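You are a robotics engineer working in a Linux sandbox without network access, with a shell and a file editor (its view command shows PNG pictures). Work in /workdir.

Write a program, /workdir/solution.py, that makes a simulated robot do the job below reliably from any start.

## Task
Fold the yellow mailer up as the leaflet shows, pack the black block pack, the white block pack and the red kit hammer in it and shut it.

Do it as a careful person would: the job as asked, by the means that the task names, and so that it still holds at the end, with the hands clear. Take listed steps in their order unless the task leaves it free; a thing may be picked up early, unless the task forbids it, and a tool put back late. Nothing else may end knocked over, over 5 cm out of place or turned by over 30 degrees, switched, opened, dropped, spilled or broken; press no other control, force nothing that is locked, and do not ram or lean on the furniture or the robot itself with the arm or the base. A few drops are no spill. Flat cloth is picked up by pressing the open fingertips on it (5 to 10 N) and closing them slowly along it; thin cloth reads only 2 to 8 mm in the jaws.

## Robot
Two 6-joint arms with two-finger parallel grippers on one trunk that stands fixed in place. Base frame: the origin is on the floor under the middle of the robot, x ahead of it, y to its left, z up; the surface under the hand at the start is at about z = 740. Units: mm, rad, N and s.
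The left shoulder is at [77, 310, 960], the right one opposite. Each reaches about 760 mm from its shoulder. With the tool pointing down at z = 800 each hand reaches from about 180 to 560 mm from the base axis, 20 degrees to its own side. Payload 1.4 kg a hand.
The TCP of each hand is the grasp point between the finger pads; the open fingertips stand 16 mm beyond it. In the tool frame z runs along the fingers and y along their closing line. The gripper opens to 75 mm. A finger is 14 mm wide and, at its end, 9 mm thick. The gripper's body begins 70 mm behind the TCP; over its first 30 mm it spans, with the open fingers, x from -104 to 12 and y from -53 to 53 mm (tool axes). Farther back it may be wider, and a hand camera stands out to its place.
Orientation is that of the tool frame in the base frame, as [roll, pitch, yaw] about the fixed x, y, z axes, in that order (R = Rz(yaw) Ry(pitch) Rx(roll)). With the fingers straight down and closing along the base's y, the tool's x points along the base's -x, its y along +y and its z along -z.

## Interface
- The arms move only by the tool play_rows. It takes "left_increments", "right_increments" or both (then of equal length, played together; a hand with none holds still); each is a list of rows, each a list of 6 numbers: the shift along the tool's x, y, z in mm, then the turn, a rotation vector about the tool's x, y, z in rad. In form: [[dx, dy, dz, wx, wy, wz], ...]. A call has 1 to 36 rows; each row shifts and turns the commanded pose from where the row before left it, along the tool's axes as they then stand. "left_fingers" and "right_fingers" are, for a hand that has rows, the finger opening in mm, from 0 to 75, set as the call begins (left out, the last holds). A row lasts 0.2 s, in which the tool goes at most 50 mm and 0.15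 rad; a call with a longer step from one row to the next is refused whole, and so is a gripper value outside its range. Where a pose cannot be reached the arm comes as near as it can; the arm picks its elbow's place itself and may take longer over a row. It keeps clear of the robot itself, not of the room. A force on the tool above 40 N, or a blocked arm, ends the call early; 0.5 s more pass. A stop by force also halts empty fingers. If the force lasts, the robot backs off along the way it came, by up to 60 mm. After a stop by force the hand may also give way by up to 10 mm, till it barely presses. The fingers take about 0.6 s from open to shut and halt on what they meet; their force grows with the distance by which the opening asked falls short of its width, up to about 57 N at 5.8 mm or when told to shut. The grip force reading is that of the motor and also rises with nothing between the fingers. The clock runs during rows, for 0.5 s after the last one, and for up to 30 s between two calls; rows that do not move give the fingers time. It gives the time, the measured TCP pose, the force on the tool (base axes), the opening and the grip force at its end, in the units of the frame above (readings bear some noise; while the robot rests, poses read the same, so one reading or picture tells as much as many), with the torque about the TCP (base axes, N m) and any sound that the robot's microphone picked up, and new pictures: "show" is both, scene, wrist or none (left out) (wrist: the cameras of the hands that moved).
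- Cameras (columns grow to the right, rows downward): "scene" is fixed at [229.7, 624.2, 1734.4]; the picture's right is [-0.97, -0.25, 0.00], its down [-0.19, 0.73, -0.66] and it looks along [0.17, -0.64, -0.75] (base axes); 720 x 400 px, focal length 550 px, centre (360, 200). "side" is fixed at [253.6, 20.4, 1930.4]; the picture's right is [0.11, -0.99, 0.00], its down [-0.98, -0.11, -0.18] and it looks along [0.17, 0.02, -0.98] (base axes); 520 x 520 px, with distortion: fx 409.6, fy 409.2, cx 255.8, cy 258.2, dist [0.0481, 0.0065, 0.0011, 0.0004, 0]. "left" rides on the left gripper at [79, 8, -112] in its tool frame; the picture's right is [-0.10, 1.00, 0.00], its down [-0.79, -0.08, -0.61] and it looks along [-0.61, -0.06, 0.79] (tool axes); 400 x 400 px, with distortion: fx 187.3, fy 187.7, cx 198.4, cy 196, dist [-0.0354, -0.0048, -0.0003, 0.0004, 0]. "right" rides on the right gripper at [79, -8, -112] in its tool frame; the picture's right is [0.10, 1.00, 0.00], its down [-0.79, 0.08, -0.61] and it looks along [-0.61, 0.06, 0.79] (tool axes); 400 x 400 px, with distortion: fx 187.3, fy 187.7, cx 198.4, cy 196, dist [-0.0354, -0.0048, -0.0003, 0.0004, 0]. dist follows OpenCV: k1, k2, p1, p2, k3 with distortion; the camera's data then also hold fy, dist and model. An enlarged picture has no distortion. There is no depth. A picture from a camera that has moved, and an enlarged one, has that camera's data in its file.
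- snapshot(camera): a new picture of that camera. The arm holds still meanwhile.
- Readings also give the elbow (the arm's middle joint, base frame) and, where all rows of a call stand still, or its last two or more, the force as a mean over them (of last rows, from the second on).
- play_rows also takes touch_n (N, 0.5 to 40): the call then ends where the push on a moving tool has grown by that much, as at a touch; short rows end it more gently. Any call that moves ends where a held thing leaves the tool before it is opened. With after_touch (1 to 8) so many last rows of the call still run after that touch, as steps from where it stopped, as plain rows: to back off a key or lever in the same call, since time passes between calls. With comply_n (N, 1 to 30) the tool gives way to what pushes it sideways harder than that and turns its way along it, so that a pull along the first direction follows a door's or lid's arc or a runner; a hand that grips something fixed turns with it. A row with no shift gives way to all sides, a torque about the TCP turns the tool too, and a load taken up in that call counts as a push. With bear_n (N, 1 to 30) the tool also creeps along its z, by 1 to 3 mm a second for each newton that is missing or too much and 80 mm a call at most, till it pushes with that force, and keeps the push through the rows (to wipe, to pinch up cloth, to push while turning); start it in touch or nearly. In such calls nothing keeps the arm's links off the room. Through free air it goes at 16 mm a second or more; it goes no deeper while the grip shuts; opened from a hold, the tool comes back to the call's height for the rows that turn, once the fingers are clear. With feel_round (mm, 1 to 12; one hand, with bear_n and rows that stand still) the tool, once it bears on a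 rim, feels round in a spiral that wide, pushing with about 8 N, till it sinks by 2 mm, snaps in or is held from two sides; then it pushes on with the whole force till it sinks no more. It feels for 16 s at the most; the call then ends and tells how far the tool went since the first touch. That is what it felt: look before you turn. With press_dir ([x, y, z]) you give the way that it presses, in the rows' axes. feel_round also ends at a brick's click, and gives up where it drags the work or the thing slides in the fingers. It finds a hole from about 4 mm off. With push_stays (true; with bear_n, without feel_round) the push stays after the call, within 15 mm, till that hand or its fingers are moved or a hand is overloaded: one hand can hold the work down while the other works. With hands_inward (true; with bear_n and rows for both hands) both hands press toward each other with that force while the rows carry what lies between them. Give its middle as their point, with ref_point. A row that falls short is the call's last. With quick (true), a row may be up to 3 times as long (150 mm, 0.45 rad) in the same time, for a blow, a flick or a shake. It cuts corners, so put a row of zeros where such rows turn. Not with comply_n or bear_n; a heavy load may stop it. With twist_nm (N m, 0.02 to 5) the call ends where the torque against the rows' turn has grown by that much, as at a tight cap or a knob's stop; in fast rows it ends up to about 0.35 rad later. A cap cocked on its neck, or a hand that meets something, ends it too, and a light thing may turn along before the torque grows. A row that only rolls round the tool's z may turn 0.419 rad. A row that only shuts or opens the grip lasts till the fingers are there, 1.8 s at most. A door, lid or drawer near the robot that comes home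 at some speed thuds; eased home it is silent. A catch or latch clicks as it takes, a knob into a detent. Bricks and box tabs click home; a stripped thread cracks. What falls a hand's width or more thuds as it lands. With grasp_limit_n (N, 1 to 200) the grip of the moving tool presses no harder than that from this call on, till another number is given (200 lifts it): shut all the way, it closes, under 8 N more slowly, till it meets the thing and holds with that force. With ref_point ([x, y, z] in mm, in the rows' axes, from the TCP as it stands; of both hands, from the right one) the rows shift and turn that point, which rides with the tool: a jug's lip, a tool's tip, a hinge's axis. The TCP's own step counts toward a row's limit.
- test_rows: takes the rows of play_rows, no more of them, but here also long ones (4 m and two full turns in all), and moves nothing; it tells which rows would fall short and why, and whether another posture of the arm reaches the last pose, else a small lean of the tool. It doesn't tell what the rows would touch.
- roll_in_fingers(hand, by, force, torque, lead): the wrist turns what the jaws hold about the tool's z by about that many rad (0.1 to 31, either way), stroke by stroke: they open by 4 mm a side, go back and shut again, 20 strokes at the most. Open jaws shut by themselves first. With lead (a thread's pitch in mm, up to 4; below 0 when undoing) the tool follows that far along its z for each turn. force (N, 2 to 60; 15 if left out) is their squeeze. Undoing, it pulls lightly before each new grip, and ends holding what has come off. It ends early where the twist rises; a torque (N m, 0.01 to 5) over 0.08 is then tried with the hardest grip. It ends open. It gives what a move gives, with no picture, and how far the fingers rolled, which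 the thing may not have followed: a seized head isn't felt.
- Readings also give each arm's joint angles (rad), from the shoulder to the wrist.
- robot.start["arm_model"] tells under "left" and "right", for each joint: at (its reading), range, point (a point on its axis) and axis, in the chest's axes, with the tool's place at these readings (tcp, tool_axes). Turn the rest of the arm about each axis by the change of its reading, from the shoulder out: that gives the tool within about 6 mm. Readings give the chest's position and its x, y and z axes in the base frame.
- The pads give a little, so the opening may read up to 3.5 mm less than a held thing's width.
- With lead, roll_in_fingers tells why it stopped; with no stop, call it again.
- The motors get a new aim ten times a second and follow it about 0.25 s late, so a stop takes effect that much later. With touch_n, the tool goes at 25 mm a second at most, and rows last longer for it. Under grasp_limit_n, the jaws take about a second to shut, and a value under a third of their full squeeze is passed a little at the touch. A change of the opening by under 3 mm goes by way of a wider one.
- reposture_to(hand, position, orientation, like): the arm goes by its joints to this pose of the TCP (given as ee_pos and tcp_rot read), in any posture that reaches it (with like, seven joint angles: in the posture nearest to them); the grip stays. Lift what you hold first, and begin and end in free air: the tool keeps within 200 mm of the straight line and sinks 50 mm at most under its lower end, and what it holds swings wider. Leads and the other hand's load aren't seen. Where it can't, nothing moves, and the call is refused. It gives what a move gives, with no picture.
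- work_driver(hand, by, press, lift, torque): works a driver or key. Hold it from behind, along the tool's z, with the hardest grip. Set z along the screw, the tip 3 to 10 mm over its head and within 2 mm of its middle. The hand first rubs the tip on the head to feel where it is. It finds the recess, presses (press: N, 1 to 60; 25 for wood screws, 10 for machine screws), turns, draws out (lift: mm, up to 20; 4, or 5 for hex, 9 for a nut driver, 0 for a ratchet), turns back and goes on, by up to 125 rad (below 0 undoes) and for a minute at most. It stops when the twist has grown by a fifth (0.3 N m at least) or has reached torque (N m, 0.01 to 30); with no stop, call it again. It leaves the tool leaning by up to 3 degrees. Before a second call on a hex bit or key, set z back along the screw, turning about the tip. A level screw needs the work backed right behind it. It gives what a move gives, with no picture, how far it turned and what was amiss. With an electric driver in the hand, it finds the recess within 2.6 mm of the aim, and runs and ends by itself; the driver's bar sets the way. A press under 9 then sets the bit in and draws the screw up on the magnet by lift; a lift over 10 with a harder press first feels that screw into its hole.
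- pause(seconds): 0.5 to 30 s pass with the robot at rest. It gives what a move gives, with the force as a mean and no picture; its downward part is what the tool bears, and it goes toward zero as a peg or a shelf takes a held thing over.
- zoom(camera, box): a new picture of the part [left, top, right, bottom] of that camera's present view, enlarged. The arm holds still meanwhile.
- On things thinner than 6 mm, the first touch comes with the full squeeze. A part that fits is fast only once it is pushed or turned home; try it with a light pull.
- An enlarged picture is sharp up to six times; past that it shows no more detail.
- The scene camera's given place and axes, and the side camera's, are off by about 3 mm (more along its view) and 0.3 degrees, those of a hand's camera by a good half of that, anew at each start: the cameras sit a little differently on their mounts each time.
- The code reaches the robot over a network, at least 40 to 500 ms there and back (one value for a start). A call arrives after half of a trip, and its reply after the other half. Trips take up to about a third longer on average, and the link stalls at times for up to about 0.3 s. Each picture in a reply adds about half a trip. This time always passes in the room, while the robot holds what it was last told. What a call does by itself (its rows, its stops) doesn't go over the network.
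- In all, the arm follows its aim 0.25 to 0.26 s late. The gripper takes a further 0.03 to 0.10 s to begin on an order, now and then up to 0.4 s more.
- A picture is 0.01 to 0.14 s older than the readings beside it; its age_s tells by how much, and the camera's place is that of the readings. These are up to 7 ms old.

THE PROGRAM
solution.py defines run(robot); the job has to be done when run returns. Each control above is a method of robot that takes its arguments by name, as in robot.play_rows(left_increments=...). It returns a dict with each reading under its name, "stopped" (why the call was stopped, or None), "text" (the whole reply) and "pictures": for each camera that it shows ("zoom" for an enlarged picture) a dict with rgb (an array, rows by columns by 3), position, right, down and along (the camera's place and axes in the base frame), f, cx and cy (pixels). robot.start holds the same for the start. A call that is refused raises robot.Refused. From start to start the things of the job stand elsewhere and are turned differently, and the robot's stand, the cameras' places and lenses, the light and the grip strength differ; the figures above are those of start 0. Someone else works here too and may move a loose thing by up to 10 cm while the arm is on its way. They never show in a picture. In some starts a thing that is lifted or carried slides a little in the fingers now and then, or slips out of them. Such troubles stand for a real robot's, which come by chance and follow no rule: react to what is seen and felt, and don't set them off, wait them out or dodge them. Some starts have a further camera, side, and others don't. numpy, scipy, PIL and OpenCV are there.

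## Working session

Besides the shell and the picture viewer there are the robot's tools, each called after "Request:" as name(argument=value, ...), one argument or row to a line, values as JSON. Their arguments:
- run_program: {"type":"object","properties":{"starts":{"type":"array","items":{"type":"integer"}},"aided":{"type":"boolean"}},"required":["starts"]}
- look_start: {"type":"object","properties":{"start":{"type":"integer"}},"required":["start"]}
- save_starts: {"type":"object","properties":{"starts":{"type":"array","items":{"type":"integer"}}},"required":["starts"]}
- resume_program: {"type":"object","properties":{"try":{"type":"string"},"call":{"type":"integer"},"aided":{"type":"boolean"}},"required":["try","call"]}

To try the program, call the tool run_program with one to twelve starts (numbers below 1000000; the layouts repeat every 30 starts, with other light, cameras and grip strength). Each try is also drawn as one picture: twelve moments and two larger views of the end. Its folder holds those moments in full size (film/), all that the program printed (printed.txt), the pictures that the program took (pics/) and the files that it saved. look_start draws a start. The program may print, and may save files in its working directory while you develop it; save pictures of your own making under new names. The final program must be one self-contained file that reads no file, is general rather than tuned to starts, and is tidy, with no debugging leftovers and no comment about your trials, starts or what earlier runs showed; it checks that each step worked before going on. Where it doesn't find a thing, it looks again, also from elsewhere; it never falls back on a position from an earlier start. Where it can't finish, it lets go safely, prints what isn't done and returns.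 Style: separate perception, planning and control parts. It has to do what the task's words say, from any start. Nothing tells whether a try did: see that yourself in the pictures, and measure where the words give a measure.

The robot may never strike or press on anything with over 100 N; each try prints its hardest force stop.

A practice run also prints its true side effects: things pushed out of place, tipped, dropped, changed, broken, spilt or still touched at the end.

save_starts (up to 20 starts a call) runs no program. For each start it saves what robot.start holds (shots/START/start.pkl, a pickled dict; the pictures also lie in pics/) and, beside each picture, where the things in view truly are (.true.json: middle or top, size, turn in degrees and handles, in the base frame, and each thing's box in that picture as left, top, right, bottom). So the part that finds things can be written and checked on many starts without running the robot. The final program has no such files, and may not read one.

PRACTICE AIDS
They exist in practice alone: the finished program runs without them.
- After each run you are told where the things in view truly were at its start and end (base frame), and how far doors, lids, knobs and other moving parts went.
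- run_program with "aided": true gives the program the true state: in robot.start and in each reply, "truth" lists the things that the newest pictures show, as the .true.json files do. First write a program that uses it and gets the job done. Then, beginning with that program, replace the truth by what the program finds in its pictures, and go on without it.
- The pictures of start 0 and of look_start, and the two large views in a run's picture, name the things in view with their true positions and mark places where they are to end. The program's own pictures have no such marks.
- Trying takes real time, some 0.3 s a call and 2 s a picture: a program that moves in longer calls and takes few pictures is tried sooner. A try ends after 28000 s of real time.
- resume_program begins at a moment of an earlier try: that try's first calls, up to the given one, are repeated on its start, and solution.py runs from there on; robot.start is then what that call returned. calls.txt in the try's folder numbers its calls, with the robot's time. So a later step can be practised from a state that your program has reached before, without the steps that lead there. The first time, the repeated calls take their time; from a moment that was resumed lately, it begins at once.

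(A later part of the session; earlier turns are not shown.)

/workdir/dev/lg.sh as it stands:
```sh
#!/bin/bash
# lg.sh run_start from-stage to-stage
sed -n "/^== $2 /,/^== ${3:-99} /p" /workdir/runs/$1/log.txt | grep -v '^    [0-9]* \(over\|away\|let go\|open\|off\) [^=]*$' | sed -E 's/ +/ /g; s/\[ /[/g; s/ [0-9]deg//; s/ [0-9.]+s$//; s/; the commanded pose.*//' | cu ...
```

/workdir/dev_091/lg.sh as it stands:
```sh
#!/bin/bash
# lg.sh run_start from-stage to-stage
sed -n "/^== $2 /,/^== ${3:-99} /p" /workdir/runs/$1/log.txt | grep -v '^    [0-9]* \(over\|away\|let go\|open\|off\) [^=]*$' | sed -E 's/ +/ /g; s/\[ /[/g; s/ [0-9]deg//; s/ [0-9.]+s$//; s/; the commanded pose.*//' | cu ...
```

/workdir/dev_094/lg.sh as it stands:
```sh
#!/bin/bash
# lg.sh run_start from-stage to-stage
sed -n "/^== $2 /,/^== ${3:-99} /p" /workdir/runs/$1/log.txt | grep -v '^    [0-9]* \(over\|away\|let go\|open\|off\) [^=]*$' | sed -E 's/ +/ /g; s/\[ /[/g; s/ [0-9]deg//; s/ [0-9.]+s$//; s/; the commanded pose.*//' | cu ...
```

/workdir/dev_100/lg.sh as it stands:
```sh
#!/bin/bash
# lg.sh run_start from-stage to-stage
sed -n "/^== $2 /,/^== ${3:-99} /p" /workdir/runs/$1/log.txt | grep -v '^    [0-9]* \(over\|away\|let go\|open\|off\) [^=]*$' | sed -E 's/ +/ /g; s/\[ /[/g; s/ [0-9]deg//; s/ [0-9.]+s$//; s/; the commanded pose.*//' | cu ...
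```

```bash
cd /workdir/dev; cat p6_arms.py p7_bench.py | grep -v '^\s*$'
```

```text
# ---------------------------------------------------------------- control
class Trouble(Exception):
    """A step did not go as planned."""
class Slipped(Trouble):
    """The robot stopped because something went out from between the fingers."""
class Arms:
    """Moves the fingertips along true poses in the base frame, allowing for the arms' errors and softness."""
    def __init__(self, robot, errors):
        self.robot, self.reply, self.errors, self.heard = robot, robot.start, errors, ""
        self.command = {hand: read_tip(self.reply, hand) for hand in HANDS}
        self.load = {hand: NO_LOAD for hand in HANDS}
        self.adrift = set()
    def call(self, control, **arguments):
        try:
            reply = getattr(self.robot, control)(**arguments)
        except self.robot.Refused as refusal:
            raise Trouble(str(refusal)) from refusal
        if "time" in reply:
            self.reply = reply
            self.heard += "".join(line for line in reply["text"].splitlines() if line.startswith("heard"))
        return reply
    def joints(self, hand):
        return read_joints(self.reply, hand)
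    def tip(self, hand):
        return self.errors[hand].true_tip(self.joints(hand))
    def width(self, hand):
        return self.reply[hand + "_width"]
    def balls(self, hand):
        return arm_balls(hand, self.joints(hand) + self.errors[hand].zeros, self.width(hand))
    def view(self, camera, picture):
        """A picture that was taken just now, made ready for measuring."""
        arms = np.vstack([arm_balls(hand, self.joints(hand), self.width(hand)) if hand == camera else self.balls(hand)
                          for hand in HANDS])
        if camera not in HANDS:
            return View(picture, arms)
        view = View(picture, arms, camera, self.joints(camera), read_tip(self.reply, camera))
        view.camera = self.errors[camera].true_camera(view.joints, view.mount)
        return view
    def snapshot(self, camera):
        return self.view(camera, self.call("snapshot", camera=camera)["pictures"][camera])
    def aim(self, hand):
        """The true pose that the hand is told to hold, less the lead that makes its load."""
        joints = solve_joints(hand, self.command[hand])[0]
        bend = np.zeros(6)
        for _ in range(3):
            bend = joint_bends(hand, joints - bend + self.errors[hand].zeros, self.load[hand])
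        return self.errors[hand].true_tip(joints - bend)
    def shortfall(self, hand, direction):
        """The further force along a direction that would bring the fingertips level with their aim."""
        return direction @ (self.aim(hand) - self.tip(hand))[:3, 3] / (direction @ compliance(hand, self.joints(hand)) @ direction)
    def follow(self, paths, pace=10, least=1, **options):
        """Play ways, given in the base frame, for one hand or for both in step; raises Trouble where the robot stops."""
        last, poses = [Way(self.aim(hand), self.load[hand]) for hand in paths], {hand: [] for hand in paths}
        for ways in zip(*paths.values()):
            strides = np.max([(*gap(a.pose, b.pose), np.linalg.norm(b.load[:3] - a.load[:3])) for a, b in zip(last, ways)], 0)
            count = int(np.ceil(max(*strides / (pace, 6.5, 2), 0.1)))
            for hand, a, b in zip(paths, last, ways):
                for share in np.arange(1, count + 1) / count:
                    joints = self.errors[hand].motor_joints(blend(a.pose, b.pose, share), a.load + share * (b.load - a.load))
                    poses[hand].append(forward(hand, joints))
                self.load[hand] = b.load
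            last = ways
        self.send({hand: rows + rows[-1:] * (least - len(rows)) for hand, rows in poses.items()}, **options)
    def send(self, poses, **options):
        """Play commanded poses as rows; a step that is too long for one row is split."""
        pairs = {hand: list(zip([self.command[hand], *rows], rows)) for hand, rows in poses.items()}
        splits = np.max([[1 + int(max(np.divide(gap(*pair), (46, 8.4)))) for pair in rows] for rows in pairs.values()], 0)
        poses = {hand: [blend(*pair, part / count) for pair, count in zip(rows, splits) for part in range(1, count + 1)]
                 for hand, rows in pairs.items()}
        for first in range(0, splits.sum(), 36):
            increments, ends = {}, {}
            for hand, row_poses in poses.items():
                chain = [self.command[hand], *row_poses[first:first + 36]]
                changes = [TIP @ inverse(a) @ b @ inverse(TIP) for a, b in zip(chain, chain[1:])]
                increments[hand + "_increments"] = [[float(x) for x in (*change[:3, 3], *rotvec(change))] for change in changes]
                ends[hand] = chain[-1]
            reply = self.call("play_rows", **increments, **options)
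            self.command.update(ends)
            if "out of reach" in reply["text"]:
                self.adrift.update(poses)
            if reply["stopped"]:
                self.adrift.update(HANDS)
                for hand in HANDS:
                    self.command[hand], self.load[hand] = read_tip(reply, hand), NO_LOAD
                raise (Slipped if "left the tool" in reply["stopped"] else Trouble)(reply["stopped"])
    def realign(self, hand):
        """In free air: where the robot's commanded pose may have parted from the one kept here, make them one again."""
        distance, angle = gap(self.command[hand], read_tip(self.reply, hand))
        if hand in self.adrift or distance > 9 or angle > 3:
            if distance > 25:
                self.command[hand] = read_tip(self.reply, hand)
            pose = self.command[hand] @ inverse(TIP)
            self.call("reposture_to", hand=hand, position=pose[:3, 3].tolist(), like=list(self.reply[hand + "_joint angles"]),
                      orientation=Rotation.from_matrix(pose[:3, :3]).as_euler("xyz").tolist())
            self.adrift.discard(hand)
    def play(self, place, **steps):
        """Carry out a step, planned in the frame `place`, for one hand or one for each, and check how it ends."""
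        options, paths = {}, {}
        for hand, step in steps.items():
            paths[hand] = [Way(place @ way.pose, move_wrench(place, way.load)) for way in step.ways]
            if step.fingers is not None:
                options[hand + "_fingers"] = float(step.fingers)
            if step.grip:
                options["grasp_limit_n"] = step.grip
        timing = min(step.pace for step in steps.values()), max(step.rows for step in steps.values())
        ends = {hand: paths[hand][-1:] if hand in paths else [Way(self.aim(hand), self.load[hand])] for hand in HANDS}
        try:
            self.follow(paths, *timing, **options)
        except Slipped:
            if any(step.holds for step in steps.values()):
                raise
            self.follow(ends, *timing, **options)
        for hand, step in steps.items():
            if step.holds and not step.holds[0] < self.width(hand) < step.holds[1]:
                raise Trouble(f"the {hand} fingers do not hold what they should")
            if gap(self.aim(hand), self.tip(hand))[0] > step.slack:
                raise Trouble(f"the {hand} hand is held back")
            if step.hold:
                self.call("pause", seconds=step.hold)
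    def glide(self, hand, stations, opening=None):
        """Go through free air by the joints, past stations given as true poses."""
        joints, poses = solve_joints(hand, self.command[hand])[0], []
        for station in stations:
            target = self.errors[hand].motor_joints(station, NO_LOAD)
            fine = [forward(hand, q) for q in np.linspace(joints, target, 9)]
            strides = np.array([gap(a, b) for a, b in zip(fine, fine[1:])]).max(0) * 8
            count = int(np.ceil(max(strides[0] / 35, strides[1] / 7.5, 0.1)))
            poses += [forward(hand, q) for q in np.linspace(joints, target, count + 1)[1:]]
            joints = target
        self.load[hand] = NO_LOAD
        self.send({hand: poses}, **({} if opening is None else {hand + "_fingers": float(opening)}))
        self.realign(hand)
# ---------------------------------------------------------------- control: two hands at one mailer
OTHER = {"left": "right", "right": "left"}
PARK = {"left": frame(rot_y(-10) @ DOWN, (330, 360, 980)), "right": frame(rot_y(-10) @ DOWN, (330, -500, 980))}
TABLE_POINTS = np.array([(x, y) for x in (350, 530) for y in (-260, -80, 100, 280, 420)])
class Bench:
    """Joins what is seen, planned and done: it keeps the picture of the mailer true while the hands work on it."""
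    def __init__(self, robot):
        self.sight = Sight()
        self.arms = Arms(robot, self.sight.errors)
        self.first_views = [self.arms.view(*entry) for entry in robot.start["pictures"].items()]
        self.mounts = {view.hand: view.mount for view in self.first_views}
        self.fixed_cameras = [name for name in robot.start["pictures"] if name not in HANDS]
        self.clutter, self.holder, self.worked, self.lying = None, None, set(), {}
    @property
    def place(self):
        return self.sight.place
    @property
    def angles(self):
        return self.sight.angles
    def expect(self, angles):
        """Note the angles that creases should have by now; those that change will be measured with more care."""
        self.worked.update(name for name, angle in angles.items() if abs(angle - self.angles[name]) > 4)
        self.sight.angles = {**self.angles, **angles}
    def room(self, hand):
        return Room(self.sight.errors[hand], self.place, self.angles, self.clutter, self.arms.balls(OTHER[hand]))
    def go(self, hand, pose, opening=None, cargo=NO_BALLS):
        if gap(self.arms.aim(hand), pose) < (1, 1) and opening is None:
            return
        width = self.arms.width(hand)
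        stations = self.room(hand).route(self.arms.aim(hand), pose, width, width if opening is None else opening, cargo)
        if stations is None:
            raise Trouble(f"the {hand} hand finds no free way")
        self.arms.glide(hand, stations, opening)
    def park(self, hand):
        if self.holder == hand:
            self.release(hand)
        self.go(hand, PARK[hand])
    def plan(self, room, make, seeds, strides, enough=8):
        """The steps that `make` gives for the values, near some seeds, that leave room enough."""
        steps = make(*search(lambda *values: room.score(make(*values)), seeds, strides, enough)[0])
        least, what, step = min(room.margins(steps))
        if least < -4:
            raise Trouble(f"the {room.hand} hand has no room for '{step}' because of {what}")
        return steps
    def play(self, **steps):
        for way in (way for step in steps.values() for way in step.ways if way.angles):
            self.expect(way.angles)
        self.arms.play(self.place, **steps)
    def perform(self, hand, steps, approach=True):
        if approach:
            self.go(hand, self.place @ steps[0].ways[0].pose, steps[0].fingers)
        for step in steps:
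            self.play(**{hand: step})
    def attempt(self, hand, make, seeds, strides, enough=8):
        self.perform(hand, self.plan(self.room(hand), make, seeds, strides, enough))
    def steer(self, lead, direction, limits, extra=0.0, **steps):
        """Play steps in short stretches, and let one hand push harder along a direction for as long as it lags."""
        for first in [*range(0, len(steps[lead].ways), 3), -1]:
            parts = {hand: Step(step.name, step.ways[first:][:3]) for hand, step in steps.items()}
            along = direction(parts[lead].ways[-1].angles)
            parts[lead].ways = [Way(way.pose, way.load + wrench(extra * along, way.pose[:3, 3]), way.angles)
                                for way in parts[lead].ways]
            self.play(**parts)
            extra = np.clip(extra + 0.8 * self.arms.shortfall(lead, self.place[:3, :3] @ along), *limits)
        return extra
    def stance(self, hand):
        """Where a hand is told to be and what it puts on, in the mailer's frame."""
        return Way(inverse(self.place) @ self.arms.aim(hand), move_wrench(inverse(self.place), self.arms.load[hand]))
    def hold(self, hand, to, side=32):
        """Hold the box down by its front wall, with that wall at this angle and the fingers slanted by about `side`."""
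        if self.holder != hand:
            self.park(OTHER[hand])
            self.attempt(hand, partial(hold_front_wall, self.angles, hand, to), [(side,)], (2,), 0)
            self.holder, pose = hand, self.stance(hand).pose
            self.play(**{hand: Step("press", [Way(pose, pressing(5, pose[:3, 3]))], holds=ON_CARD)})
    def carry(self, hand, target):
        """Slide the mailer to another place by the panel that a hand holds."""
        stance, grip = self.stance(hand), inverse(self.place) @ self.arms.tip(hand)
        moves = [blend(np.eye(4), inverse(self.place) @ target, share) for share in np.linspace(0, 1, 8)]
        shift = (moves[-1] @ stance.pose - stance.pose)[:3, 3]
        pull = (1.2 - 0.3 * stance.load[2]) * shift / max(np.linalg.norm(shift), 15)
        ways = [Way(move @ stance.pose, move_wrench(move, stance.load)) for move in moves]
        ways = [Way(way.pose, way.load + wrench(pull, way.pose[:3, 3])) for way in ways[1:]] + ways[-1:]
        try:
            self.play(**{hand: Step("carry", ways, holds=(0.5, 12))})
        finally:
            self.sight.place = on_table(self.arms.tip(hand) @ inverse(grip))
    @contextmanager
    def tilted(self, tilt):
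        """While this lasts, the holding hand keeps the box tilted so, and does not press it down."""
        level = self.stance(self.holder)
        self.play(**{self.holder: Step("tip", [Way(level.pose), Way(tilt @ level.pose)], pace=6, holds=ON_CARD)})
        yield
        self.play(**{self.holder: Step("level", [Way(level.pose), level], pace=6, holds=ON_CARD)})
    @property
    def carrying_tilt(self):
        """While the held box has its left flap out, that flap has to pass over what lies beside it."""
        return tipping("left", 9 if self.holder and not self.sight.locked else 0)
    def move_box(self, target):
        if max(gap(self.place, target) / np.array([6, 2])) > 1:
            with self.tilted(self.carrying_tilt):
                self.carry(self.holder, target)
    def release(self, hand, opening=50):
        self.holder = None
        self.perform(hand, let_go(self.stance(hand), opening), approach=False)
    def lift_off(self, hand):
        pose = self.stance(hand).pose
        self.play(**{hand: Step("off", [Way(shifted(pose, z * UP)) for z in (0, 12, 60)])})
    def withdraw(self):
        """After trouble: stop pushing, let go, and take both hands away from the mailer."""
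        self.expect({name: max(self.sight.measured[name], set_angle(self.angles[name])) for name in self.worked})
        for hand in sorted(HANDS, key=lambda hand: hand == self.holder):
            if self.room(hand).clearance(solve_joints(hand, self.arms.aim(hand)[None])[0], self.arms.width(hand)) < 12:
                with suppress(Trouble):
                    width = self.arms.width(hand)
                    self.arms.follow({hand: [Way(self.arms.tip(hand))]}, least=3,
                                     **{hand + "_fingers": min(75.0, width + 25 * (width > 0.5))})
                    self.arms.follow({hand: [Way(pose) for pose in self.room(hand).way_out(self.arms.aim(hand), self.arms.width(hand))]})
            with suppress(Trouble):
                self.go(hand, PARK[hand])
        self.holder = None
    def picture_from(self, hand, pose):
        if self.room(hand).reach(pose) < 9:
            raise Trouble(f"the {hand} hand cannot reach its viewpoint")
        self.go(hand, pose, 75)
        return self.arms.snapshot(hand)
    def view_over(self, point):
        """A picture from the left hand that looks down on a point."""
        pose = overhead_view(self.room("left"), self.mounts["left"], self.arms.aim("left"), np.array(point))
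        if pose is None:
            raise Trouble("the left hand cannot look there")
        return self.picture_from("left", pose)
    def spot(self, name):
        """Find an item: where it lay last, or else anywhere on the table. Its neighbours are noted anew too."""
        item, last = ITEMS[name], self.lying[name][:2, 3]
        for middle in [last, *sorted(TABLE_POINTS, key=lambda point: np.linalg.norm(point - last))]:
            with suppress(Trouble):
                view = self.view_over((*middle, BOARD))
                pose, fit = item.find(view, BOARD, middle, 130)
                if fit > 0.7 * item.sure and np.linalg.norm(pose[:2, 3] - middle) > 40:
                    view = self.view_over(pose[:3, 3])
                    pose, fit = item.find(view, BOARD, pose[:2, 3], 40)
                if fit > item.sure:
                    for other in list(ITEMS)[list(ITEMS).index(name) + 1:]:
                        found, fit = ITEMS[other].find(view, BOARD, self.lying[other][:2, 3], 100)
                        if fit > ITEMS[other].sure:
                            self.lying[other] = found
                    self.lying[name] = pose
                    return pose
        raise Trouble(f"the {name} is not to be found")
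    def look(self, hand, count=2):
        """Measure the mailer's place and creases with a hand's camera; look for it farther off if it is not where expected."""
        for shift in (0, 60, 150):
            if shift:
                views = views + [self.arms.snapshot(camera) for camera in self.fixed_cameras]
                self.sight.place = locate(views, self.place, self.angles, shift, shift / 3)
            expected = self.sight.loosened(self.worked)
            poses = telling_views(self.room(hand), self.mounts[hand], self.arms.aim(hand), expected.mailer_variance(), count)
            views = [self.picture_from(hand, pose) for pose in poses]
            if views and self.sight.measure(views, self.worked):
                self.worked = set()
                return
        raise Trouble("the mailer cannot be made out")
```

```bash
cd /workdir/dev; ./lg.sh 100_start130 11 99 170 | head -120
```

```text
== 11 folding the lid's wings and tuck call 402 t1109 cpu155
 plan l [32] 10 front@swing | 10 front@close
 405 down l [-68 57 51] err [-1 -1 3] w 36.2 
 406 close l [-70 58 50] err [-2 0 1] w 2.6 M(-3,-1,0.8)
 407 swing l [-68 58 51] err [-2 0 2] w 2.6 
 408 press l [-65 59 50] err [0 1 1] w 2.6 
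 place (388,-50,-6.0) slide 10 2 tuck@squeeze | 5 right wing@push
 409 tip l [-66 58 51] err [0 0 3] w 2.6 
 410 carry l [-81 87 50] err [0 -2 2] w 2.6 M(-7,38,10.8)
 411 level l [-66 59 49] err [-1 1 1] w 2.6 M(-2,-4,-0.0)
415 t1136 look r (385,-54,-7.5) 0.82 d(1,3,-0.7) lt=84[81]
 plan r [66. -1.] 4 lid@squeeze | 5 right wing@push
 418 push r [68 -72 136] err [-4 5 -3] w 66.3 L=-3 rw=133 M(0,-2,0.7)
 419 squeeze r [66 -76 137] err [-2 1 -2] w 4.8 L=1 rw=172
 420 open r [71 -77 139] err [-1 0 0] w 66.2 L=-1 rw=130
 421 away r [71 -150 152] err [-1 0 1] w 66.2 rw=94
425 t1170 look r (387,-54,-7.6) 0.81 d(2,2,-0.8) B=90[89] L=-2[-1] rw=93[94]
 MOVED 428 black two-by-four brick [420.0, 379.0, 746.0] [324.0, 412.0, 746.0]
 plan r [43] 5 right top@swing | 5 right top@close
 431 down r [-68 -59 48] err [-1 -1 -1] w 36.0 
 432 close r [-69 -58 48] err [-2 0 -1] w 2.4 
 433 swing r [-67 -57 48] err [-1 1 0] w 2.4 
 434 press r [-66 -58 47] err [-1 0 -1] w 2.4 
 place (400,-90,0.0) slide 20 1 tuck@squeeze | 5 left wing@push
 435 tip r [-65 -58 48] err [1 0 0] w 2.4 
 436 carry r [-38 -100 48] err [2 1 0] w 2.4 M(20,-34,7.8)
 437 level r [-66 -58 47] err [0 0 -1] w 2.4 M(1,0,0.5)
 MOVED 438 black block pack [374.0, -135.0, 751.0] [412.0, -132.0, 751.0]
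 MOVED 438 white block pack [400.0, -63.0, 751.0] [415.0, -56.0, 751.0]
 MOVED 438 red kit hammer [384.0, -101.0, 768.0] [411.0, -97.0, 768.0]
441 t1207 look l (405,-90,0.0) 0.77 d(2,0,-0.2)
 plan l [-32] 5 tuck@squeeze | 9 tuck@close
 444 down l [80 71 230] err [-1 1 1] w 60.1 
 445 close l [77 72 230] err [-5 2 1] w 10.6 T=14
 446 squeeze l [59 72 227] err [-1 2 1] w 2.9 B=86 L=5 T=24
 448 swing l [114 75 182] err [1 5 1] w 2.9 L=-24 T=117 M(2,-1,0.2)
 449 swing l [41 73 209] err [-1 3 -1] w 2.8 L=1 T=72
 450 let go l [41 71 209] err [-1 1 -1] w 39.5 T=70
 451 away l [0 99 223] err [1 1 0] w 39.5 B=90
455 t1255 look l (408,-90,-0.3) 0.84 d(2,1,-0.6) L=5[1] T=67
 plan l [70 0] 6 left wing@push | 9 tuck@squeeze
 458 push l [65 76 134] err [0 -1 -1] w 66.1 lw=125
 459 squeeze l [66 77 135] err [-1 0 0] w 4.2 lw=172
 460 open l [64 78 133] err [-1 1 -3] w 66.1 lw=122
 461 away l [64 151 141] err [-1 1 -4] w 66.1 lw=93
465 t1282 look l (407,-91,-0.1) 0.82 d(2,-0,-0.3) L=2[0] lw=92[93]
== 12 shutting the lid call 465 t1282 cpu173
 466 tip r [-70 -57 48] err [2 0 0] w 2.4 
 MOVED 467 black block pack [412.0, -132.0, 751.0] [401.0, -136.0, 752.0]
 MOVED 467 white block pack [415.0, -56.0, 751.0] [404.0, -60.0, 752.0]
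 MOVED 467 red kit hammer [411.0, -97.0, 768.0] [401.0, -100.0, 768.0]
 467 carry r [-83 -60 48] err [2 1 -1] w 2.4 M(-15,-2,0.3)
 468 level r [-71 -57 47] err [1 0 -1] w 2.4 M(-1,1,-0.0)
475 t1302 look l (393,-96,0.1) 0.82 d(0,-2,-0.2) L=-1[0]
 plan l [104 43 -110 160 30 -80] 10 lid@enter | 10 tuck@fold
 plan r [-82 47 -80] 10 lid@sink | 11 lid@enter
 478 lower l [19 2 213] err [3 2 -1] w 0.0 L=6 T=75
 479 lower l [-10 2 194] err [4 2 -2] w 0.0 L=16 T=83
 480 lower l [-46 7 162] err [-4 7 -7] w 0.0 L=2 T=71
 481 lower l [-60 10 137] err [-4 10 -10] w 0.0 
 482 lower l [-60 10 138] err [-4 10 -10] w 0.0 
482 TROUBLE the fingers have slid off the tuck
491 t1338 look l (394,-95,0.2) 0.78 d(1,-1,-0.0)
 plan l [104 43 -110 160 30 -80] 10 lid@enter | 10 tuck@fold
 plan r [-82 47 -80] 10 lid@sink | 11 lid@enter
 495 lower l [10 3 211] err [1 3 0] w 0.0 L=6 T=76
 496 lower l [-16 2 190] err [2 2 -1] w 0.0 L=17 T=84
 497 lower l [-42 4 165] err [1 4 -1] w 0.0 L=22 T=94
 498 lower l [-59 10 137] err [-3 10 -9] w 0.0 L=5 T=70
 499 lower l [-59 11 136] err [-3 11 -10] w 0.0 
499 TROUBLE the fingers have slid off the tuck
508 t1381 look l (395,-95,0.2) 0.81 d(2,-1,0.0) L=4[5]
 plan l [104 43 -110 160 30 -80] 10 lid@enter | 10 tuck@fold
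 plan r [-82 47 -80] 10 lid@sink | 11 lid@enter
 512 lower l [2 3 206] err [0 3 -2] w 0.0 L=9 T=79
 513 lower l [-22 3 187] err [3 3 0] w 0.0 L=20 T=83
 514 lower l [-47 5 159] err [3 5 2] w 0.0 L=27 T=93
 515 lower l [-55 6 143] err [1 6 -4] w 0.0 L=8 T=72
 516 lower l [-57 9 141] err [-1 9 -6] w 0.0 T=70
 518 over r [60 -1 121] err [7 -1 4] w 0.2 L=14
 519 press r [53 -1 115] err [8 -1 5] w 0.2 L=21
 520 fold l [-49 12 133] err [7 12 -6] w 0.0 L=13 M(-28,3,-1.0)
 520 fold r [34 1 110] err [-9 1 1] w 0.2 
 521 fold l [-40 12 129] err [15 12 1] w 0.0 T=68
 521 fold r [32 0 108] err [-10 0 0] w 0.2 
 522 fold l [-27 10 131] err [25 10 13] w 0.0 L=6 M(-41,2,-1.0)
 522 fold r [26 -2 101] err [-14 -2 -6] w 0.2 
 523 fold l [-27 10 131] err [25 10 13] w 0.0 
 523 fold r [26 -3 100] err [-14 -3 -7] w 0.2 
 524 enter l [-30 5 123] err [30 5 23] w 0.0 L=3 T=82 M(-52,-2,2.0)
 524 enter r [18 -5 89] err [-17 -5 -13] w 0.2 
 525 enter l [-30 3 108] err [32 3 29] w 0.0 T=95 M(-55,-4,2.0)
 525 enter r [15 -6 80] err [-15 -6 -16] w 0.2 
 526 enter l [-30 3 108] err [32 3 29] w 0.0 
 526 enter r [15 -7 80] err [-15 -7 -16] w 0.2 
 527 away l [-110 13 137] err [0 2 -2] w 0.0 L=14 T=70
 527 stay r [18 -15 66] err [-12 -15 -30] w 0.2 
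 528 sink r [17 -18 51] err [-7 -18 -32] w 0.2 L=11 rw=98
 529 off r [24 -2 138] err [-1 -2 -6] w 0.2 L=8 T=60 rw=94
 MOVED 531 black block pack [401.0, -136.0, 752.0] [486.0, -89.0, 765.0]
 MOVED 531 white block pack [404.0, -60.0, 752.0] [450.0, -20.0, 765.0]
 MOVED 531 red kit hammer [401.0, -100.0, 768.0] [475.0, -52.0, 780.0]
 MOVED 533 black block pack [486.0, -89.0, 765.0] [483.0, -90.0, 751.0]
 MOVED 533 white block pack [450.0, -20.0, 765.0] [447.0, -21.0, 751.0]
 MOVED 533 red kit hammer [475.0, -52.0, 780.0] [468.0, -55.0, 768.0]
534 t1438 look l (458,-53,29.7) 0.61 d(5,-2,-0.5) B=81[91] L=-1[7] T=100[56] lw=68[74]
 plan r [35.] 1 reach@over | 8 reach@close
 537 over r [-70 -81 78] err [-1 -3 1] w 36.3 T=56 M(-5,2,0.5)
 538 down r [-68 -61 51] err [0 -3 2] w 36.3 
 539 close r [-69 -60 51] err [-1 -2 2] w 2.4 M(-1,1,0.5)
 540 swing r [-68 -61 51] err [-2 -3 2] w 2.4 
 541 press r [-67 -61 49] err [-2 -3 1] w 2.4 
 542 tip r [-68 -61 51] err [-2 -3 2] w 2.4 
 TEXT 543 the right forearm leant on something, up to 7 N
 MOVED 543 black block pack [483.0, -90.0, 751.0] [412.0, -125.0, 754.0]
 MOVED 543 white block pack [447.0, -21.0, 751.0] [411.0, -48.0, 754.0]
 MOVED 543 red kit hammer [468.0, -55.0, 768.0] [415.0, -87.0, 770.0]
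 543 carry r [-156 -21 52] err [5 2 3] w 2.4 T=53 rw=92 M(-67,2,-26.5)
 TEXT 544 the right forearm leant on something, up to 6 N
 MOVED 544 black block pack [412.0, -125.0, 754.0] [413.0, -114.0, 753.0]
```

```bash
cd /workdir/dev; for s in 120 122 128 129 132 134 135 136 138; do echo "--- $s"; sed -n '/^== 11 /,/^== 12 /p' /workdir/runs/100_start$s/log.txt | grep look | tail -2 | sed -E 's/ +/ /g' | cut -c1-120; ./lg.sh 100_start$s 12 99 110 | grep -v 'MOVED\|plan\|tip r\|carry\|level\|fold r\|enter r\|==' | sed -E 's/ w 0.[0-9]//' | head -30 | tr '\n' ';' | sed -E 's/; [0-9]+ /; /g'; echo; done
```

```text
--- 120
453 t1316 look l (407,-92,0.3) 0.82 d(2,-1,0.8) T=69[71]
463 t1348 look l (405,-92,0.3) 0.80 d(1,-1,-0.2) lw=94[95]
473 t1371 look l (399,-95,-0.2) 0.79 d(1,-2,0.3); lower l [20 1 212] err [4 1 -1] L=5 T=76; lower l [-9 0 194] err [5 0 -1] L=15 T=86; lower l [-40 0 167] err [2 0 -1] L=30 T=90; lower l [-52 1 148] err [4 1 2] L=38 T=92; lower l [-53 1 145] err [3 1 -1] ; over r [52 -1 115] err [0 -1 -2] T=94; press r [46 -1 108] err [1 -1 -2] ; fold l [-50 2 138] err [5 2 0] L=40 T=101; fold l [-45 2 130] err [10 2 2] L=42 T=115; fold l [-41 1 124] err [12 1 5] L=44 T=127; fold l [-41 1 125] err [12 1 6] ; enter l [-45 2 109] err [14 2 10] L=53 T=133; enter l [-51 1 93] err [12 1 14] L=62; enter l [-51 1 93] err [12 1 14] ; away l [-109 11 133] err [1 0 -6] L=69 T=104; stay r [33 -2 88] err [3 -2 -8] ; sink r [30 -4 75] err [6 -4 -9] L=91 T=89;499 t1434 look l (400,-94,-0.4) 0.74 d(2,-1,0.0) L=85[90] T=90[90]; shut l [-52 10 69] err [-3 10 -3] ;508 t1469 look l (400,-96,-0.3) 0.73 d(2,-0,0.1) L=91[91];
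--- 122
429 t1067 look l (411,-95,-0.3) 0.85 d(-0,-2,-0.0) L=3[-0] T=69[72] lt=84[80] li=96[99]
439 t1094 look l (412,-93,-0.0) 0.83 d(0,-1,0.2) lw=93[94] lt=84[80]
449 t1111 look l (396,-98,-0.5) 0.83 d(0,-2,0.7) L=-2[-1] lt=84[80]; over l [45 1 241] err [2 1 3] L=-1; lower l [24 3 212] err [4 3 -3] L=5 T=77; lower l [-5 2 194] err [4 2 -4] L=14 T=86; lower l [-31 3 177] err [5 3 2] B=91 L=24; lower l [-51 3 148] err [5 3 1] L=38 T=93; lower l [-51 3 145] err [4 3 -1] ; press r [48 -1 106] err [3 -1 -4] ; fold l [-49 3 141] err [6 3 2] T=101; fold l [-42 4 134] err [13 4 6] L=40 T=115; fold l [-35 4 128] err [17 4 10] T=130; fold l [-35 4 129] err [17 4 10] ; enter l [-43 4 111] err [16 4 11] L=52 T=136; enter l [-50 4 95] err [13 4 15] L=61 T=134; enter l [-50 4 95] err [13 4 15] ; away l [-107 13 134] err [3 2 -5] L=71 T=103; stay r [35 -3 88] err [5 -3 -8] ; sink r [33 -3 79] err [8 -3 -5] L=86 T=93; off r [27 -2 140] err [2 -2 -4] L=83 T=96;474 t1161 look l (395,-97,-0.6) 0.85 d(0,-1,0.6) L=83[83] T=92[96] lt=84[80]; shut l [-49 12 67] err [-1 12 -7] L=91 T=89;483 t1194 look l (396,-97,-0.5) 0.88 d(1,-1,0.7) L=88[91] lt=84[80];
--- 128
605 t1642 look l (400,-123,-0.1) 0.71 d(1,0,-0.2) T=68 li=96[99] rt=84[87] ri=96[92]
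615 t1668 look l (398,-125,0.1) 0.84 d(0,-1,-0.1) lw=94[94] rt=84[87] ri=96[92]
625 t1687 look l (400,-100,-1.5) 0.80 d(2,-0,0.4) L=-3[1] lt=84[80] li=96[99]; lower l [16 5 212] err [2 5 -2] L=6 T=76; lower l [-13 5 192] err [3 5 -3] L=16 T=85; lower l [-40 4 167] err [2 4 -1] L=29 T=88; lower l [-54 3 147] err [2 3 0] L=39; lower l [-54 3 147] err [2 3 0] ; over r [53 -3 113] err [0 -3 -4] T=90; press r [44 -1 107] err [-1 -1 -4] ; fold l [-53 4 138] err [3 4 -1] T=96; fold l [-47 4 132] err [8 4 4] L=42 T=110; fold l [-41 4 125] err [11 4 7] T=123; fold l [-41 4 126] err [12 4 8] ; enter l [-45 3 111] err [14 3 11] L=52 T=130; enter l [-49 4 94] err [14 4 15] L=60 T=135; enter l [-49 3 95] err [14 3 16] ; away l [-112 13 131] err [-1 3 -7] L=76 T=101; stay r [29 -3 85] err [-1 -3 -11] ; sink r [28 -3 78] err [3 -3 -6] L=84 T=95;650 t1741 look l (397,-101,-1.7) 0.84 d(1,0,0.1) L=83[84] T=91[95] lt=84[80] li=96[99]; shut l [-51 10 68] err [-3 10 -5] L=91 T=89;659 t1776 look l (396,-101,-1.7) 0.79 d(0,1,0.1) L=93[91] lt=84[80] li=96[99] rt=84[87];
--- 129
512 t1264 look l (407,-92,-0.0) 0.79 d(3,-2,-0.1) L=3[1] T=70[71] lt=84[81]
522 t1289 look l (406,-92,-0.4) 0.80 d(2,-2,-0.4) L=-0[-2] lw=92[94] lt=84[81]
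532 t1309 look l (397,-94,0.3) 0.82 d(2,-2,0.3) lt=84[81]; over l [48 2 241] err [3 2 2] L=-2; lower l [24 0 213] err [4 0 -3] L=4 T=79; lower l [-3 0 198] err [6 0 -1] B=90 L=13 T=85; lower l [-31 0 177] err [5 0 2] L=25; lower l [-51 1 146] err [4 1 0] L=40 T=92; lower l [-51 0 147] err [4 0 0] ; press r [47 -3 106] err [2 -3 -5] ; fold l [-50 2 139] err [5 2 0] L=42 T=98; fold l [-45 2 132] err [10 2 4] T=113; fold l [-40 1 128] err [13 1 10] L=45 T=127; fold l [-40 2 128] err [13 2 10] ; enter l [-45 1 112] err [14 1 13] L=54 T=135; enter l [-51 1 94] err [12 1 15] L=64; enter l [-51 1 94] err [12 1 15] ; away l [-107 11 134] err [4 0 -5] L=75 T=101; stay r [34 -4 84] err [4 -4 -12] ; sink r [32 -4 75] err [8 -4 -9] L=91 T=89; off r [24 -2 139] err [-1 -2 -5] L=87 T=92;557 t1362 look l (397,-95,0.2) 0.86 d(1,-2,0.2) L=85[87] T=89[92]; shut l [-50 11 68] err [-3 11 -6] L=91 T=89;566 t1396 look l (399,-94,0.2) 0.85 d(3,-1,0.2) B=94[91] L=91[91];
--- 132
459 t1269 look l (408,-90,-0.3) 0.78 d(0,1,0.7) T=70[71] lt=84[81] rt=84[81]
469 t1297 look l (407,-91,-0.4) 0.81 d(-0,-0,0.6) lw=94[95] lt=84[81]
479 t1317 look l (396,-94,-0.3) 0.82 d(-0,-1,0.7) lt=84[81]; lower l [25 -1 213] err [5 -1 -2] L=5 T=78; lower l [-3 -1 196] err [6 -1 -2] L=14 T=86; lower l [-31 0 175] err [4 0 0] B=91 L=24 T=88; lower l [-51 0 148] err [5 0 2] L=33 T=96; lower l [-51 0 145] err [4 0 -1] ; press r [50 -3 109] err [5 -3 -1] ; fold l [-49 1 137] err [7 1 -1] T=104; fold l [-44 1 129] err [11 1 1] L=36 T=114; fold l [-38 2 121] err [15 2 3] L=38 T=127; fold l [-38 2 121] err [15 2 3] ; enter l [-42 2 104] err [17 2 5] L=48 T=132; enter l [-46 2 87] err [17 2 8] L=58 T=136; enter l [-46 2 88] err [17 2 9] ; away l [-107 11 134] err [3 0 -5] L=68 T=104; stay r [31 -3 90] err [1 -3 -6] ; sink r [28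 -4 76] err [3 -4 -8] L=91 T=89; off r [25 -1 139] err [0 -1 -5] L=87 T=93;504 t1375 look l (393,-95,-0.9) 0.81 d(-0,-2,0.1) B=92[91] L=84[87] T=89[93] lt=84[81]; shut l [-50 9 67] err [-2 9 -5] L=91 T=89;513 t1411 look l (394,-92,-0.6) 0.77 d(0,2,0.4) L=88[90] T=85[90] lt=84[81];
--- 134
456 t1300 look l (402,-91,0.5) 0.73 d(-2,-2,0.2) L=4[2] T=67[69]
466 t1330 look l (401,-90,0.4) 0.79 d(-2,-1,0.1) L=0[-0] lw=94[95] li=96[92]
476 t1352 look l (400,-93,0.0) 0.79 d(-1,-2,0.7) li=96[92]; lower l [17 -1 212] err [3 -1 -2] L=5 T=77; lower l [-10 -2 192] err [6 -2 -3] L=16 T=85; lower l [-42 -1 167] err [1 -1 -2] L=29; lower l [-55 -1 147] err [2 -1 0] L=35 T=92; lower l [-55 -1 146] err [1 -1 -1] ; press r [50 -3 110] err [5 -3 0] ; fold l [-52 2 135] err [4 2 -5] T=101; fold l [-46 2 128] err [9 2 -1] L=39 T=111; fold l [-41 2 118] err [12 2 0] L=42 T=124; fold l [-41 1 119] err [12 1 1] ; enter l [-44 2 105] err [16 2 6] L=49 T=131 M(-3,2,-1.7); enter l [-46 2 88] err [17 2 9] L=59 T=134; enter l [-46 2 88] err [16 2 8] ; away l [-111 10 132] err [-1 -1 -6] L=65 T=106; stay r [32 -4 91] err [2 -4 -5] ; sink r [29 -6 80] err [4 -6 -4] L=82 T=97;501 t1411 look l (397,-91,-1.2) 0.81 d(-0,0,0.5) L=80[83] T=89[96] li=96[92]; shut l [-54 7 67] err [-5 7 -4] L=91 T=89;510 t1446 look l (397,-91,-0.8) 0.75 d(-1,1,0.9) L=89[91] li=96[92];
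--- 135
460 t1218 look l (406,-90,0.4) 0.78 d(1,0,0.1) L=4[1] T=68[71] rt=84[81]
470 t1244 look l (405,-91,0.3) 0.80 d(-0,-0,0.0) lw=93[94] rt=84[81]
480 t1264 look l (395,-95,0.1) 0.79 d(-0,-0,-0.2); over l [41 1 238] err [0 1 0] L=-0; lower l [21 1 213] err [4 1 -2] L=6 T=78; lower l [-7 1 199] err [4 1 1] B=91 L=14 T=83; lower l [-33 2 174] err [4 2 -1] L=25 T=89; lower l [-53 2 147] err [3 2 0] L=35 T=94; lower l [-53 2 147] err [4 2 0] ; press r [47 -3 110] err [1 -3 -1] ; fold l [-49 4 138] err [7 4 -1] T=102; fold l [-44 3 130] err [12 3 2] L=39 T=114; fold l [-38 4 123] err [15 4 4] L=41 T=127; fold l [-38 3 123] err [15 3 5] ; enter l [-43 3 106] err [16 3 7] L=51 T=131; enter l [-46 3 91] err [16 3 11] L=60 T=135; enter l [-45 4 91] err [17 4 11] ; away l [-107 13 135] err [3 2 -4] L=70 T=103; stay r [31 -4 88] err [1 -4 -8] ; sink r [29 -4 75] err [4 -4 -9] L=91 T=89; off r [25 -3 139] err [0 -3 -5] L=88 T=92;506 t1321 look l (395,-96,0.0) 0.81 d(0,-1,-0.2) B=92[91] L=85[88] T=89[92]; shut l [-53 14 68] err [-5 14 -5] L=91 T=89;515 t1358 look l (396,-95,-0.2) 0.84 d(1,0,-0.5) L=90[91];
--- 136
468 t1237 look l (406,-87,0.5) 0.80 d(3,-1,0.6) L=3[1] T=69[70] lt=84[81] rw=88[91] rt=84[88] ri=96[92]
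478 t1263 look l (403,-89,0.1) 0.82 d(-0,-1,0.2) lw=92[92] lt=84[81] rw=88[91] rt=84[87] ri=96[92]
488 t1282 look l (398,-95,0.8) 0.83 d(1,-2,-0.1) lt=84[81] rt=84[87] ri=96[92]; lower l [20 -1 211] err [3 -1 -3] L=5 T=78; lower l [-7 -1 193] err [4 -1 -4] L=14 T=86; lower l [-34 -1 174] err [2 -1 -1] L=24 T=89; lower l [-54 0 144] err [2 0 -3] L=39 T=92; lower l [-54 -1 144] err [2 -1 -3] ; press r [47 -3 106] err [2 -3 -5] ; fold l [-52 1 135] err [4 1 -3] T=100; fold l [-46 1 130] err [9 1 2] L=42 T=110; fold l [-41 0 123] err [12 0 5] L=44 T=124; fold l [-41 0 123] err [12 0 5] ; enter l [-44 1 110] err [16 1 11] L=51 T=130; enter l [-48 0 91] err [15 0 12] L=61 T=133; enter l [-48 0 92] err [15 0 13] ; away l [-111 9 131] err [0 -2 -8] L=74 T=102; stay r [32 -3 85] err [2 -3 -11] ; sink r [32 -3 79] err [7 -3 -5] L=84 T=96;513 t1333 look l (398,-94,0.5) 0.86 d(1,-0,-0.4) L=84[84] T=116[96] rt=84[87]; shut l [-52 5 68] err [-5 5 -7] L=91 T=89;522 t1366 look l (400,-95,0.6) 0.87 d(2,-1,-0.3) L=88[91] T=88[89] rt=84[87] ri=96[92];
--- 138
464 t1192 look l (405,-92,0.5) 0.86 d(1,-1,-0.0) L=1[-2] T=69 rw=90[93]
474 t1217 look l (404,-92,0.4) 0.81 d(0,-0,-0.1) lw=93[94]
484 t1234 look l (398,-95,-0.1) 0.83 d(2,-0,0.4); lower l [23 2 213] err [3 2 -1] L=4 T=78; lower l [-5 3 197] err [4 3 -1] L=14 T=85; lower l [-32 2 176] err [4 2 1] B=91 L=24 T=89; lower l [-53 3 146] err [3 3 0] L=32 T=98; lower l [-52 4 146] err [3 4 0] ; press r [53 -3 110] err [8 -3 0] ; fold l [-48 6 139] err [7 6 0] T=104; fold l [-44 6 131] err [11 6 3] T=117 M(-6,1,-1.4); fold l [-39 7 123] err [14 7 4] L=36 T=131 M(-9,1,-2.4); fold l [-39 6 123] err [14 6 5] ; enter l [-41 7 109] err [19 7 10] L=44 T=137; enter l [-45 6 92] err [18 6 13] L=55 T=140; enter l [-45 6 93] err [18 6 14] ; away l [-108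 10 137] err [2 -1 -2] L=62 T=106; stay r [29 -4 93] err [-1 -4 -3] ; sink r [25 -4 77] err [0 -4 -7] L=86 T=93; off r [26 -2 139] err [1 -2 -5] L=80 T=98;509 t1288 look l (390,-93,-2.4) 0.86 d(2,1,0.0) L=80[80] T=108[98]; shut l [-54 10 67] err [-5 10 -6] L=91 T=89; away l [-48 1 139] err [0 1 -4] L=88 T=91;518 t1323 look l (390,-95,-2.3) 0.86 d(1,1,0.1) L=88[88] T=87[91];
```

```bash
cd /workdir/dev; ./lg.sh 100_start133 11 99 130 | grep -v 'MOVED\|plan' | sed -E 's/ w 0.[0-9]//' | head -130
```

```text
== 11 folding the lid's wings and tuck call 560 t1639 cpu229
 563 down l [-69 59 50] err [-2 1 2] w 35.8 
 564 close l [-68 59 50] err [-1 1 2] w 2.3 
 565 swing l [-66 60 50] err [0 2 2] w 2.3 
 566 press l [-66 58 50] err [0 0 2] w 2.3 
 place (392,-58,-8.0) slide 57
 567 tip l [-66 58 51] err [0 0 2] w 2.3 
 568 carry l [-74 80 51] err [0 -1 3] w 2.3 M(-0,30,8.3)
 569 level l [-68 58 50] err [-2 0 1] w 2.3 M(-1,-2,-0.7)
573 t1669 look r (390,-60,-8.6) 0.80 d(-1,2,0.4) li=96[93]
 576 push r [66 -73 135] err [2 4 -2] w 66.6 L=-3 rw=132
 577 squeeze r [65 -75 135] err [1 2 -2] w 4.7 L=1 rw=172
 578 open r [64 -76 135] err [0 1 -2] w 66.4 L=-1 rw=127
 579 away r [66 -149 150] err [2 0 1] w 66.4 rw=94
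583 t1704 look r (391,-61,-8.7) 0.72 d(-0,1,0.3) L=-3[-1] li=96[93] rw=94[94]
 589 down r [-63 -59 50] err [3 -1 2] w 36.2 
 590 close r [-63 -58 49] err [3 0 1] w 2.3 M(5,-1,-0.3)
 591 swing r [-64 -59 49] err [1 -1 0] w 2.3 
 592 press r [-64 -59 48] err [2 -1 0] w 2.3 
 place (400,-90,0.0) slide 34 2 tuck@squeeze | 5 left wing@push
 593 tip r [-64 -58 49] err [2 0 1] w 2.3 
 594 carry r [-39 -93 49] err [3 2 1] w 2.3 M(20,-26,7.7)
 595 level r [-64 -59 49] err [2 -1 0] w 2.3 M(4,-1,-0.9)
599 t1740 look l (406,-92,-0.0) 0.71 d(-0,-2,1.1) li=96[93]
 602 down l [79 74 229] err [-2 4 0] w 59.8 
 603 close l [72 73 224] err [-9 3 -5] w 2.5 B=86 T=26
 604 squeeze l [57 72 224] err [-3 2 -2] w 1.6 L=6 T=23
 606 swing l [114 75 184] err [1 5 2] w 1.6 L=-22 T=117 M(4,2,-1.1)
 607 swing l [41 74 208] err [0 4 -2] w 1.6 L=0 T=72
 608 let go l [41 73 208] err [0 3 -2] w 39.8 T=70
 609 away l [-2 99 224] err [0 1 1] w 39.8 B=91
613 t1791 look l (407,-92,-0.0) 0.75 d(-2,-3,0.0) L=4[0] T=66[70]
 616 push l [63 77 133] err [1 0 -2] w 65.8 lw=127
 617 squeeze l [65 78 137] err [0 2 2] w 4.5 lw=172
 618 open l [64 78 135] err [1 1 -1] w 66.0 lw=124
 619 away l [62 150 141] err [-1 0 -5] w 66.0 lw=94
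623 t1821 look l (409,-92,0.3) 0.85 d(2,-2,0.3) L=-1[0] lw=93[94]
== 12 shutting the lid call 623 t1821 cpu242
 624 tip r [-69 -55 49] err [4 -1 1] w 2.3 M(-2,2,-0.3)
 625 carry r [-82 -58 49] err [5 -2 0] w 2.3 M(-14,-0,-1.3)
 626 level r [-69 -55 48] err [4 -1 0] w 2.3 M(-0,3,-1.0)
633 t1841 look l (396,-95,-0.1) 0.77 d(-0,-2,0.9) li=96[93]
 637 lower l [17 2 213] err [2 2 -1] L=6 T=76
 638 lower l [-11 2 194] err [4 2 -1] L=15 T=83
 639 lower l [-44 4 165] err [-1 4 -3] L=23 T=93
 640 lower l [-59 9 135] err [-2 9 -12] L=6 T=70
 641 lower l [-59 9 135] err [-2 9 -12] 
641 TROUBLE the fingers have slid off the tuck
650 t1883 look l (397,-95,-0.0) 0.77 d(2,-2,1.0) L=3[6] li=96[93]
 654 lower l [2 2 208] err [-18 5 -30] 
FAILED ZeroDivisionError('division by zero') 
```

```bash
cd /workdir/dev; cat p1_card.py | grep -v '^\s*$' | head -90; grep -n "pkl\|pickle" x_dev.py; ls /workdir/runs/100_start130 | head -20 | tr '\n' ' '; ls /workdir/runs/100_start130/film | tr '\n' ' '
```

```text
# ---------------------------------------------------------------- the mailer's shape
# Mailer frame: origin on the table under the floor's middle, x toward the lid, y to the left.
TABLE = 740.0
CARD = 2.8
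SIDES = {"left": 1, "right": -1}
def table_place(x, y, yaw):
    return frame(rot_z(yaw), (x, y, TABLE))
def on_table(pose):
    return table_place(*pose[:2, 3], heading(pose))
class Panel:
    """A flat piece of the blank. Its own frame sits on its crease: x points away from the crease, z is up."""
    def __init__(self, parent, crease, outward, outline):
        self.parent = parent
        along = np.array([*outward, 0.0])
        self.flat = frame(np.array([along, np.cross(UP, along), UP]).T, (*crease, CARD / 2))
        corners = apply(inverse(self.flat), [(*p, CARD / 2) for p in outline])
        edges = np.roll(corners, -1, 0) - corners
        self.corners = corners if np.cross(corners, edges)[:, 2].sum() > 0 else corners[::-1]
        edges = np.roll(self.corners, -1, 0) - self.corners
        self.normals = np.cross(edges, UP) / np.linalg.norm(edges, axis=1)[:, None]
        self.offsets = (self.normals * self.corners).sum(1)
        self.length = self.corners[:, 0].max()
        self.stiffness = 0.0274 * np.ptp(self.corners[abs(self.corners[:, 0]) < 1, 1]) if parent else 0
    def distance(self, points):
        """Distance from the card's surface of points given in the panel's frame."""
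        outside = np.maximum((points @ self.normals.T - self.offsets).max(-1), 0)
        return np.hypot(outside, np.maximum(abs(points[..., 2]) - CARD / 2, 0))
def _panels():
    def both(half):
        return half + [(u, -v) for u, v in half[::-1]]
    panels = {
        "floor": Panel(None, (0, 0), (1, 0), both([(-66.5, 108), (66.5, 108)])),
        "front": Panel("floor", (-66.5, 0), (-1, 0), both([(-66.5, 106), (-137.7, 106)])),
        "back": Panel("floor", (66.5, 0), (1, 0), both([(66.5, 105.5), (137.5, 105.5)])),
        "lid": Panel("back", (137.5, 0), (1, 0), both([(137.5, 98), (267.3, 98)])),
        "tuck": Panel("lid", (267.3, 0), (1, 0),
                      both([(267.3, 92.7), (310, 92.7), (319, 91), (326, 86), (330.7, 79), (332.5, 70)])),
    }
    ear = [(135.5, 106), (133, 143), (119.5, 167.5), (74, 167.5), (69.7, 163.5), (69.7, 106)]
    wing = [(142, 98), (142, 104), (144.5, 113), (152.5, 128), (171, 145), (194.5, 159), (239, 159), (260, 98)]
    for side, s in SIDES.items():
        def add(name, parent, crease, outline):
            panels[f"{side} {name}"] = Panel(parent, (crease[0], s * crease[1]), (0, s), [(u, s * v) for u, v in outline])
        add("front ear", "front", (-66.5, 106), [(-u, v) for u, v in ear])
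        add("back ear", "back", (66.5, 106), ear)
        add("wing", "lid", (137.5, 98), wing)
        add("outer", "floor", (0, 108), [(-68.2, 108), (-68.2, 180.2), (68.2, 180.2), (68.2, 108)])
        add("top", f"{side} outer", (0, 180.2), [(-64, 180.2), (-64, 186), (64, 186), (64, 180.2)])
        add("inner", f"{side} top", (0, 186), [(-64, 186), (-61, 255.3), (61, 255.3), (64, 186)])
    return panels
PANELS = _panels()
@lru_cache(4000)
def _crease_frames(angles):
    frames = {}
    for (name, panel), angle in zip(PANELS.items(), angles):
        base = frames[panel.parent] @ inverse(PANELS[panel.parent].flat) if panel.parent else np.eye(4)
        c, s = cos(angle), sin(angle)
        frames[name] = base @ panel.flat @ frame([[c, 0, -s], [0, 1, 0], [s, 0, c]])
    return frames
def crease_frames(angles):
    """Every panel's frame in the mailer frame, for crease angles in degrees (flat where none is given)."""
    return _crease_frames(tuple(angles.get(name, 0) for name in PANELS))
def set_angle(most, held=False):
    """The angle that a crease keeps after it was folded this far; it keeps more if it was held there for a while."""
    return max(0.0, (0.654 if held else 0.557) * most - 7)
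def crease_moment(name, angle, kept=0.0):
    """The moment (N mm) that holds a crease at this angle, if it has kept the angle `kept` so far."""
    elastic = max(12.6, 7 + 0.443 * abs(angle))
    return PANELS[name].stiffness * np.clip(angle - kept, -elastic, elastic)
4:import pickle,sys,os,time,traceback
34:    log('  find',n[:5],pl(pose),'z%.0f fit %.2f'%(ground,fit),e); pickle.dump((view.raw,view.camera,n,ground,middle,reach,t),open(f'find{DevArms.me.n}{n[0]}.pkl','wb')); return pose,fit
57:        pickle.dump(({k:v for k,v in vars(s).items() if k not in('arms','first_views','survey_views','sight','clutter') and not callable(v)},plain(s.sight),s.clutter and vars(s.clutter),a),open(f's{s.arms.n}.pkl','wb'))
59:        j,si,c,a=pickle.load(open('/workdir/runs/'+path+'.pkl','rb')); vars(s).update(j); unplain(s.sight,si)
100:            if got: pickle.dump((got,M,A),open(f'look{s.arms.n}.pkl','wb')); log(s.arms.n,'t%d'%s.arms.reply['time'],'look',hand[0],pl(s.place),'%.2f'%getattr(sight,'share',0),'x%d'%len(got) if len(got)>1 else '',txt)
calls.txt film film.png find347b.pkl find347r.pkl find347w.pkl find350b.pkl find364b.pkl find366r.pkl find366w.pkl find369w.pkl find383w.pkl find385r.pkl find388r.pkl find402r.pkl find64b.pkl find64r.pkl find64w.pkl log.txt look103.pkl 00_0s.png 01_54s.png 02_96s.png 03_188s.png 04_275s.png 05_445s.png 06_631s.png 07_917s.png 08_1077s.png 09_1331s.png 10_1555s.png 11_1834s.png 
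```

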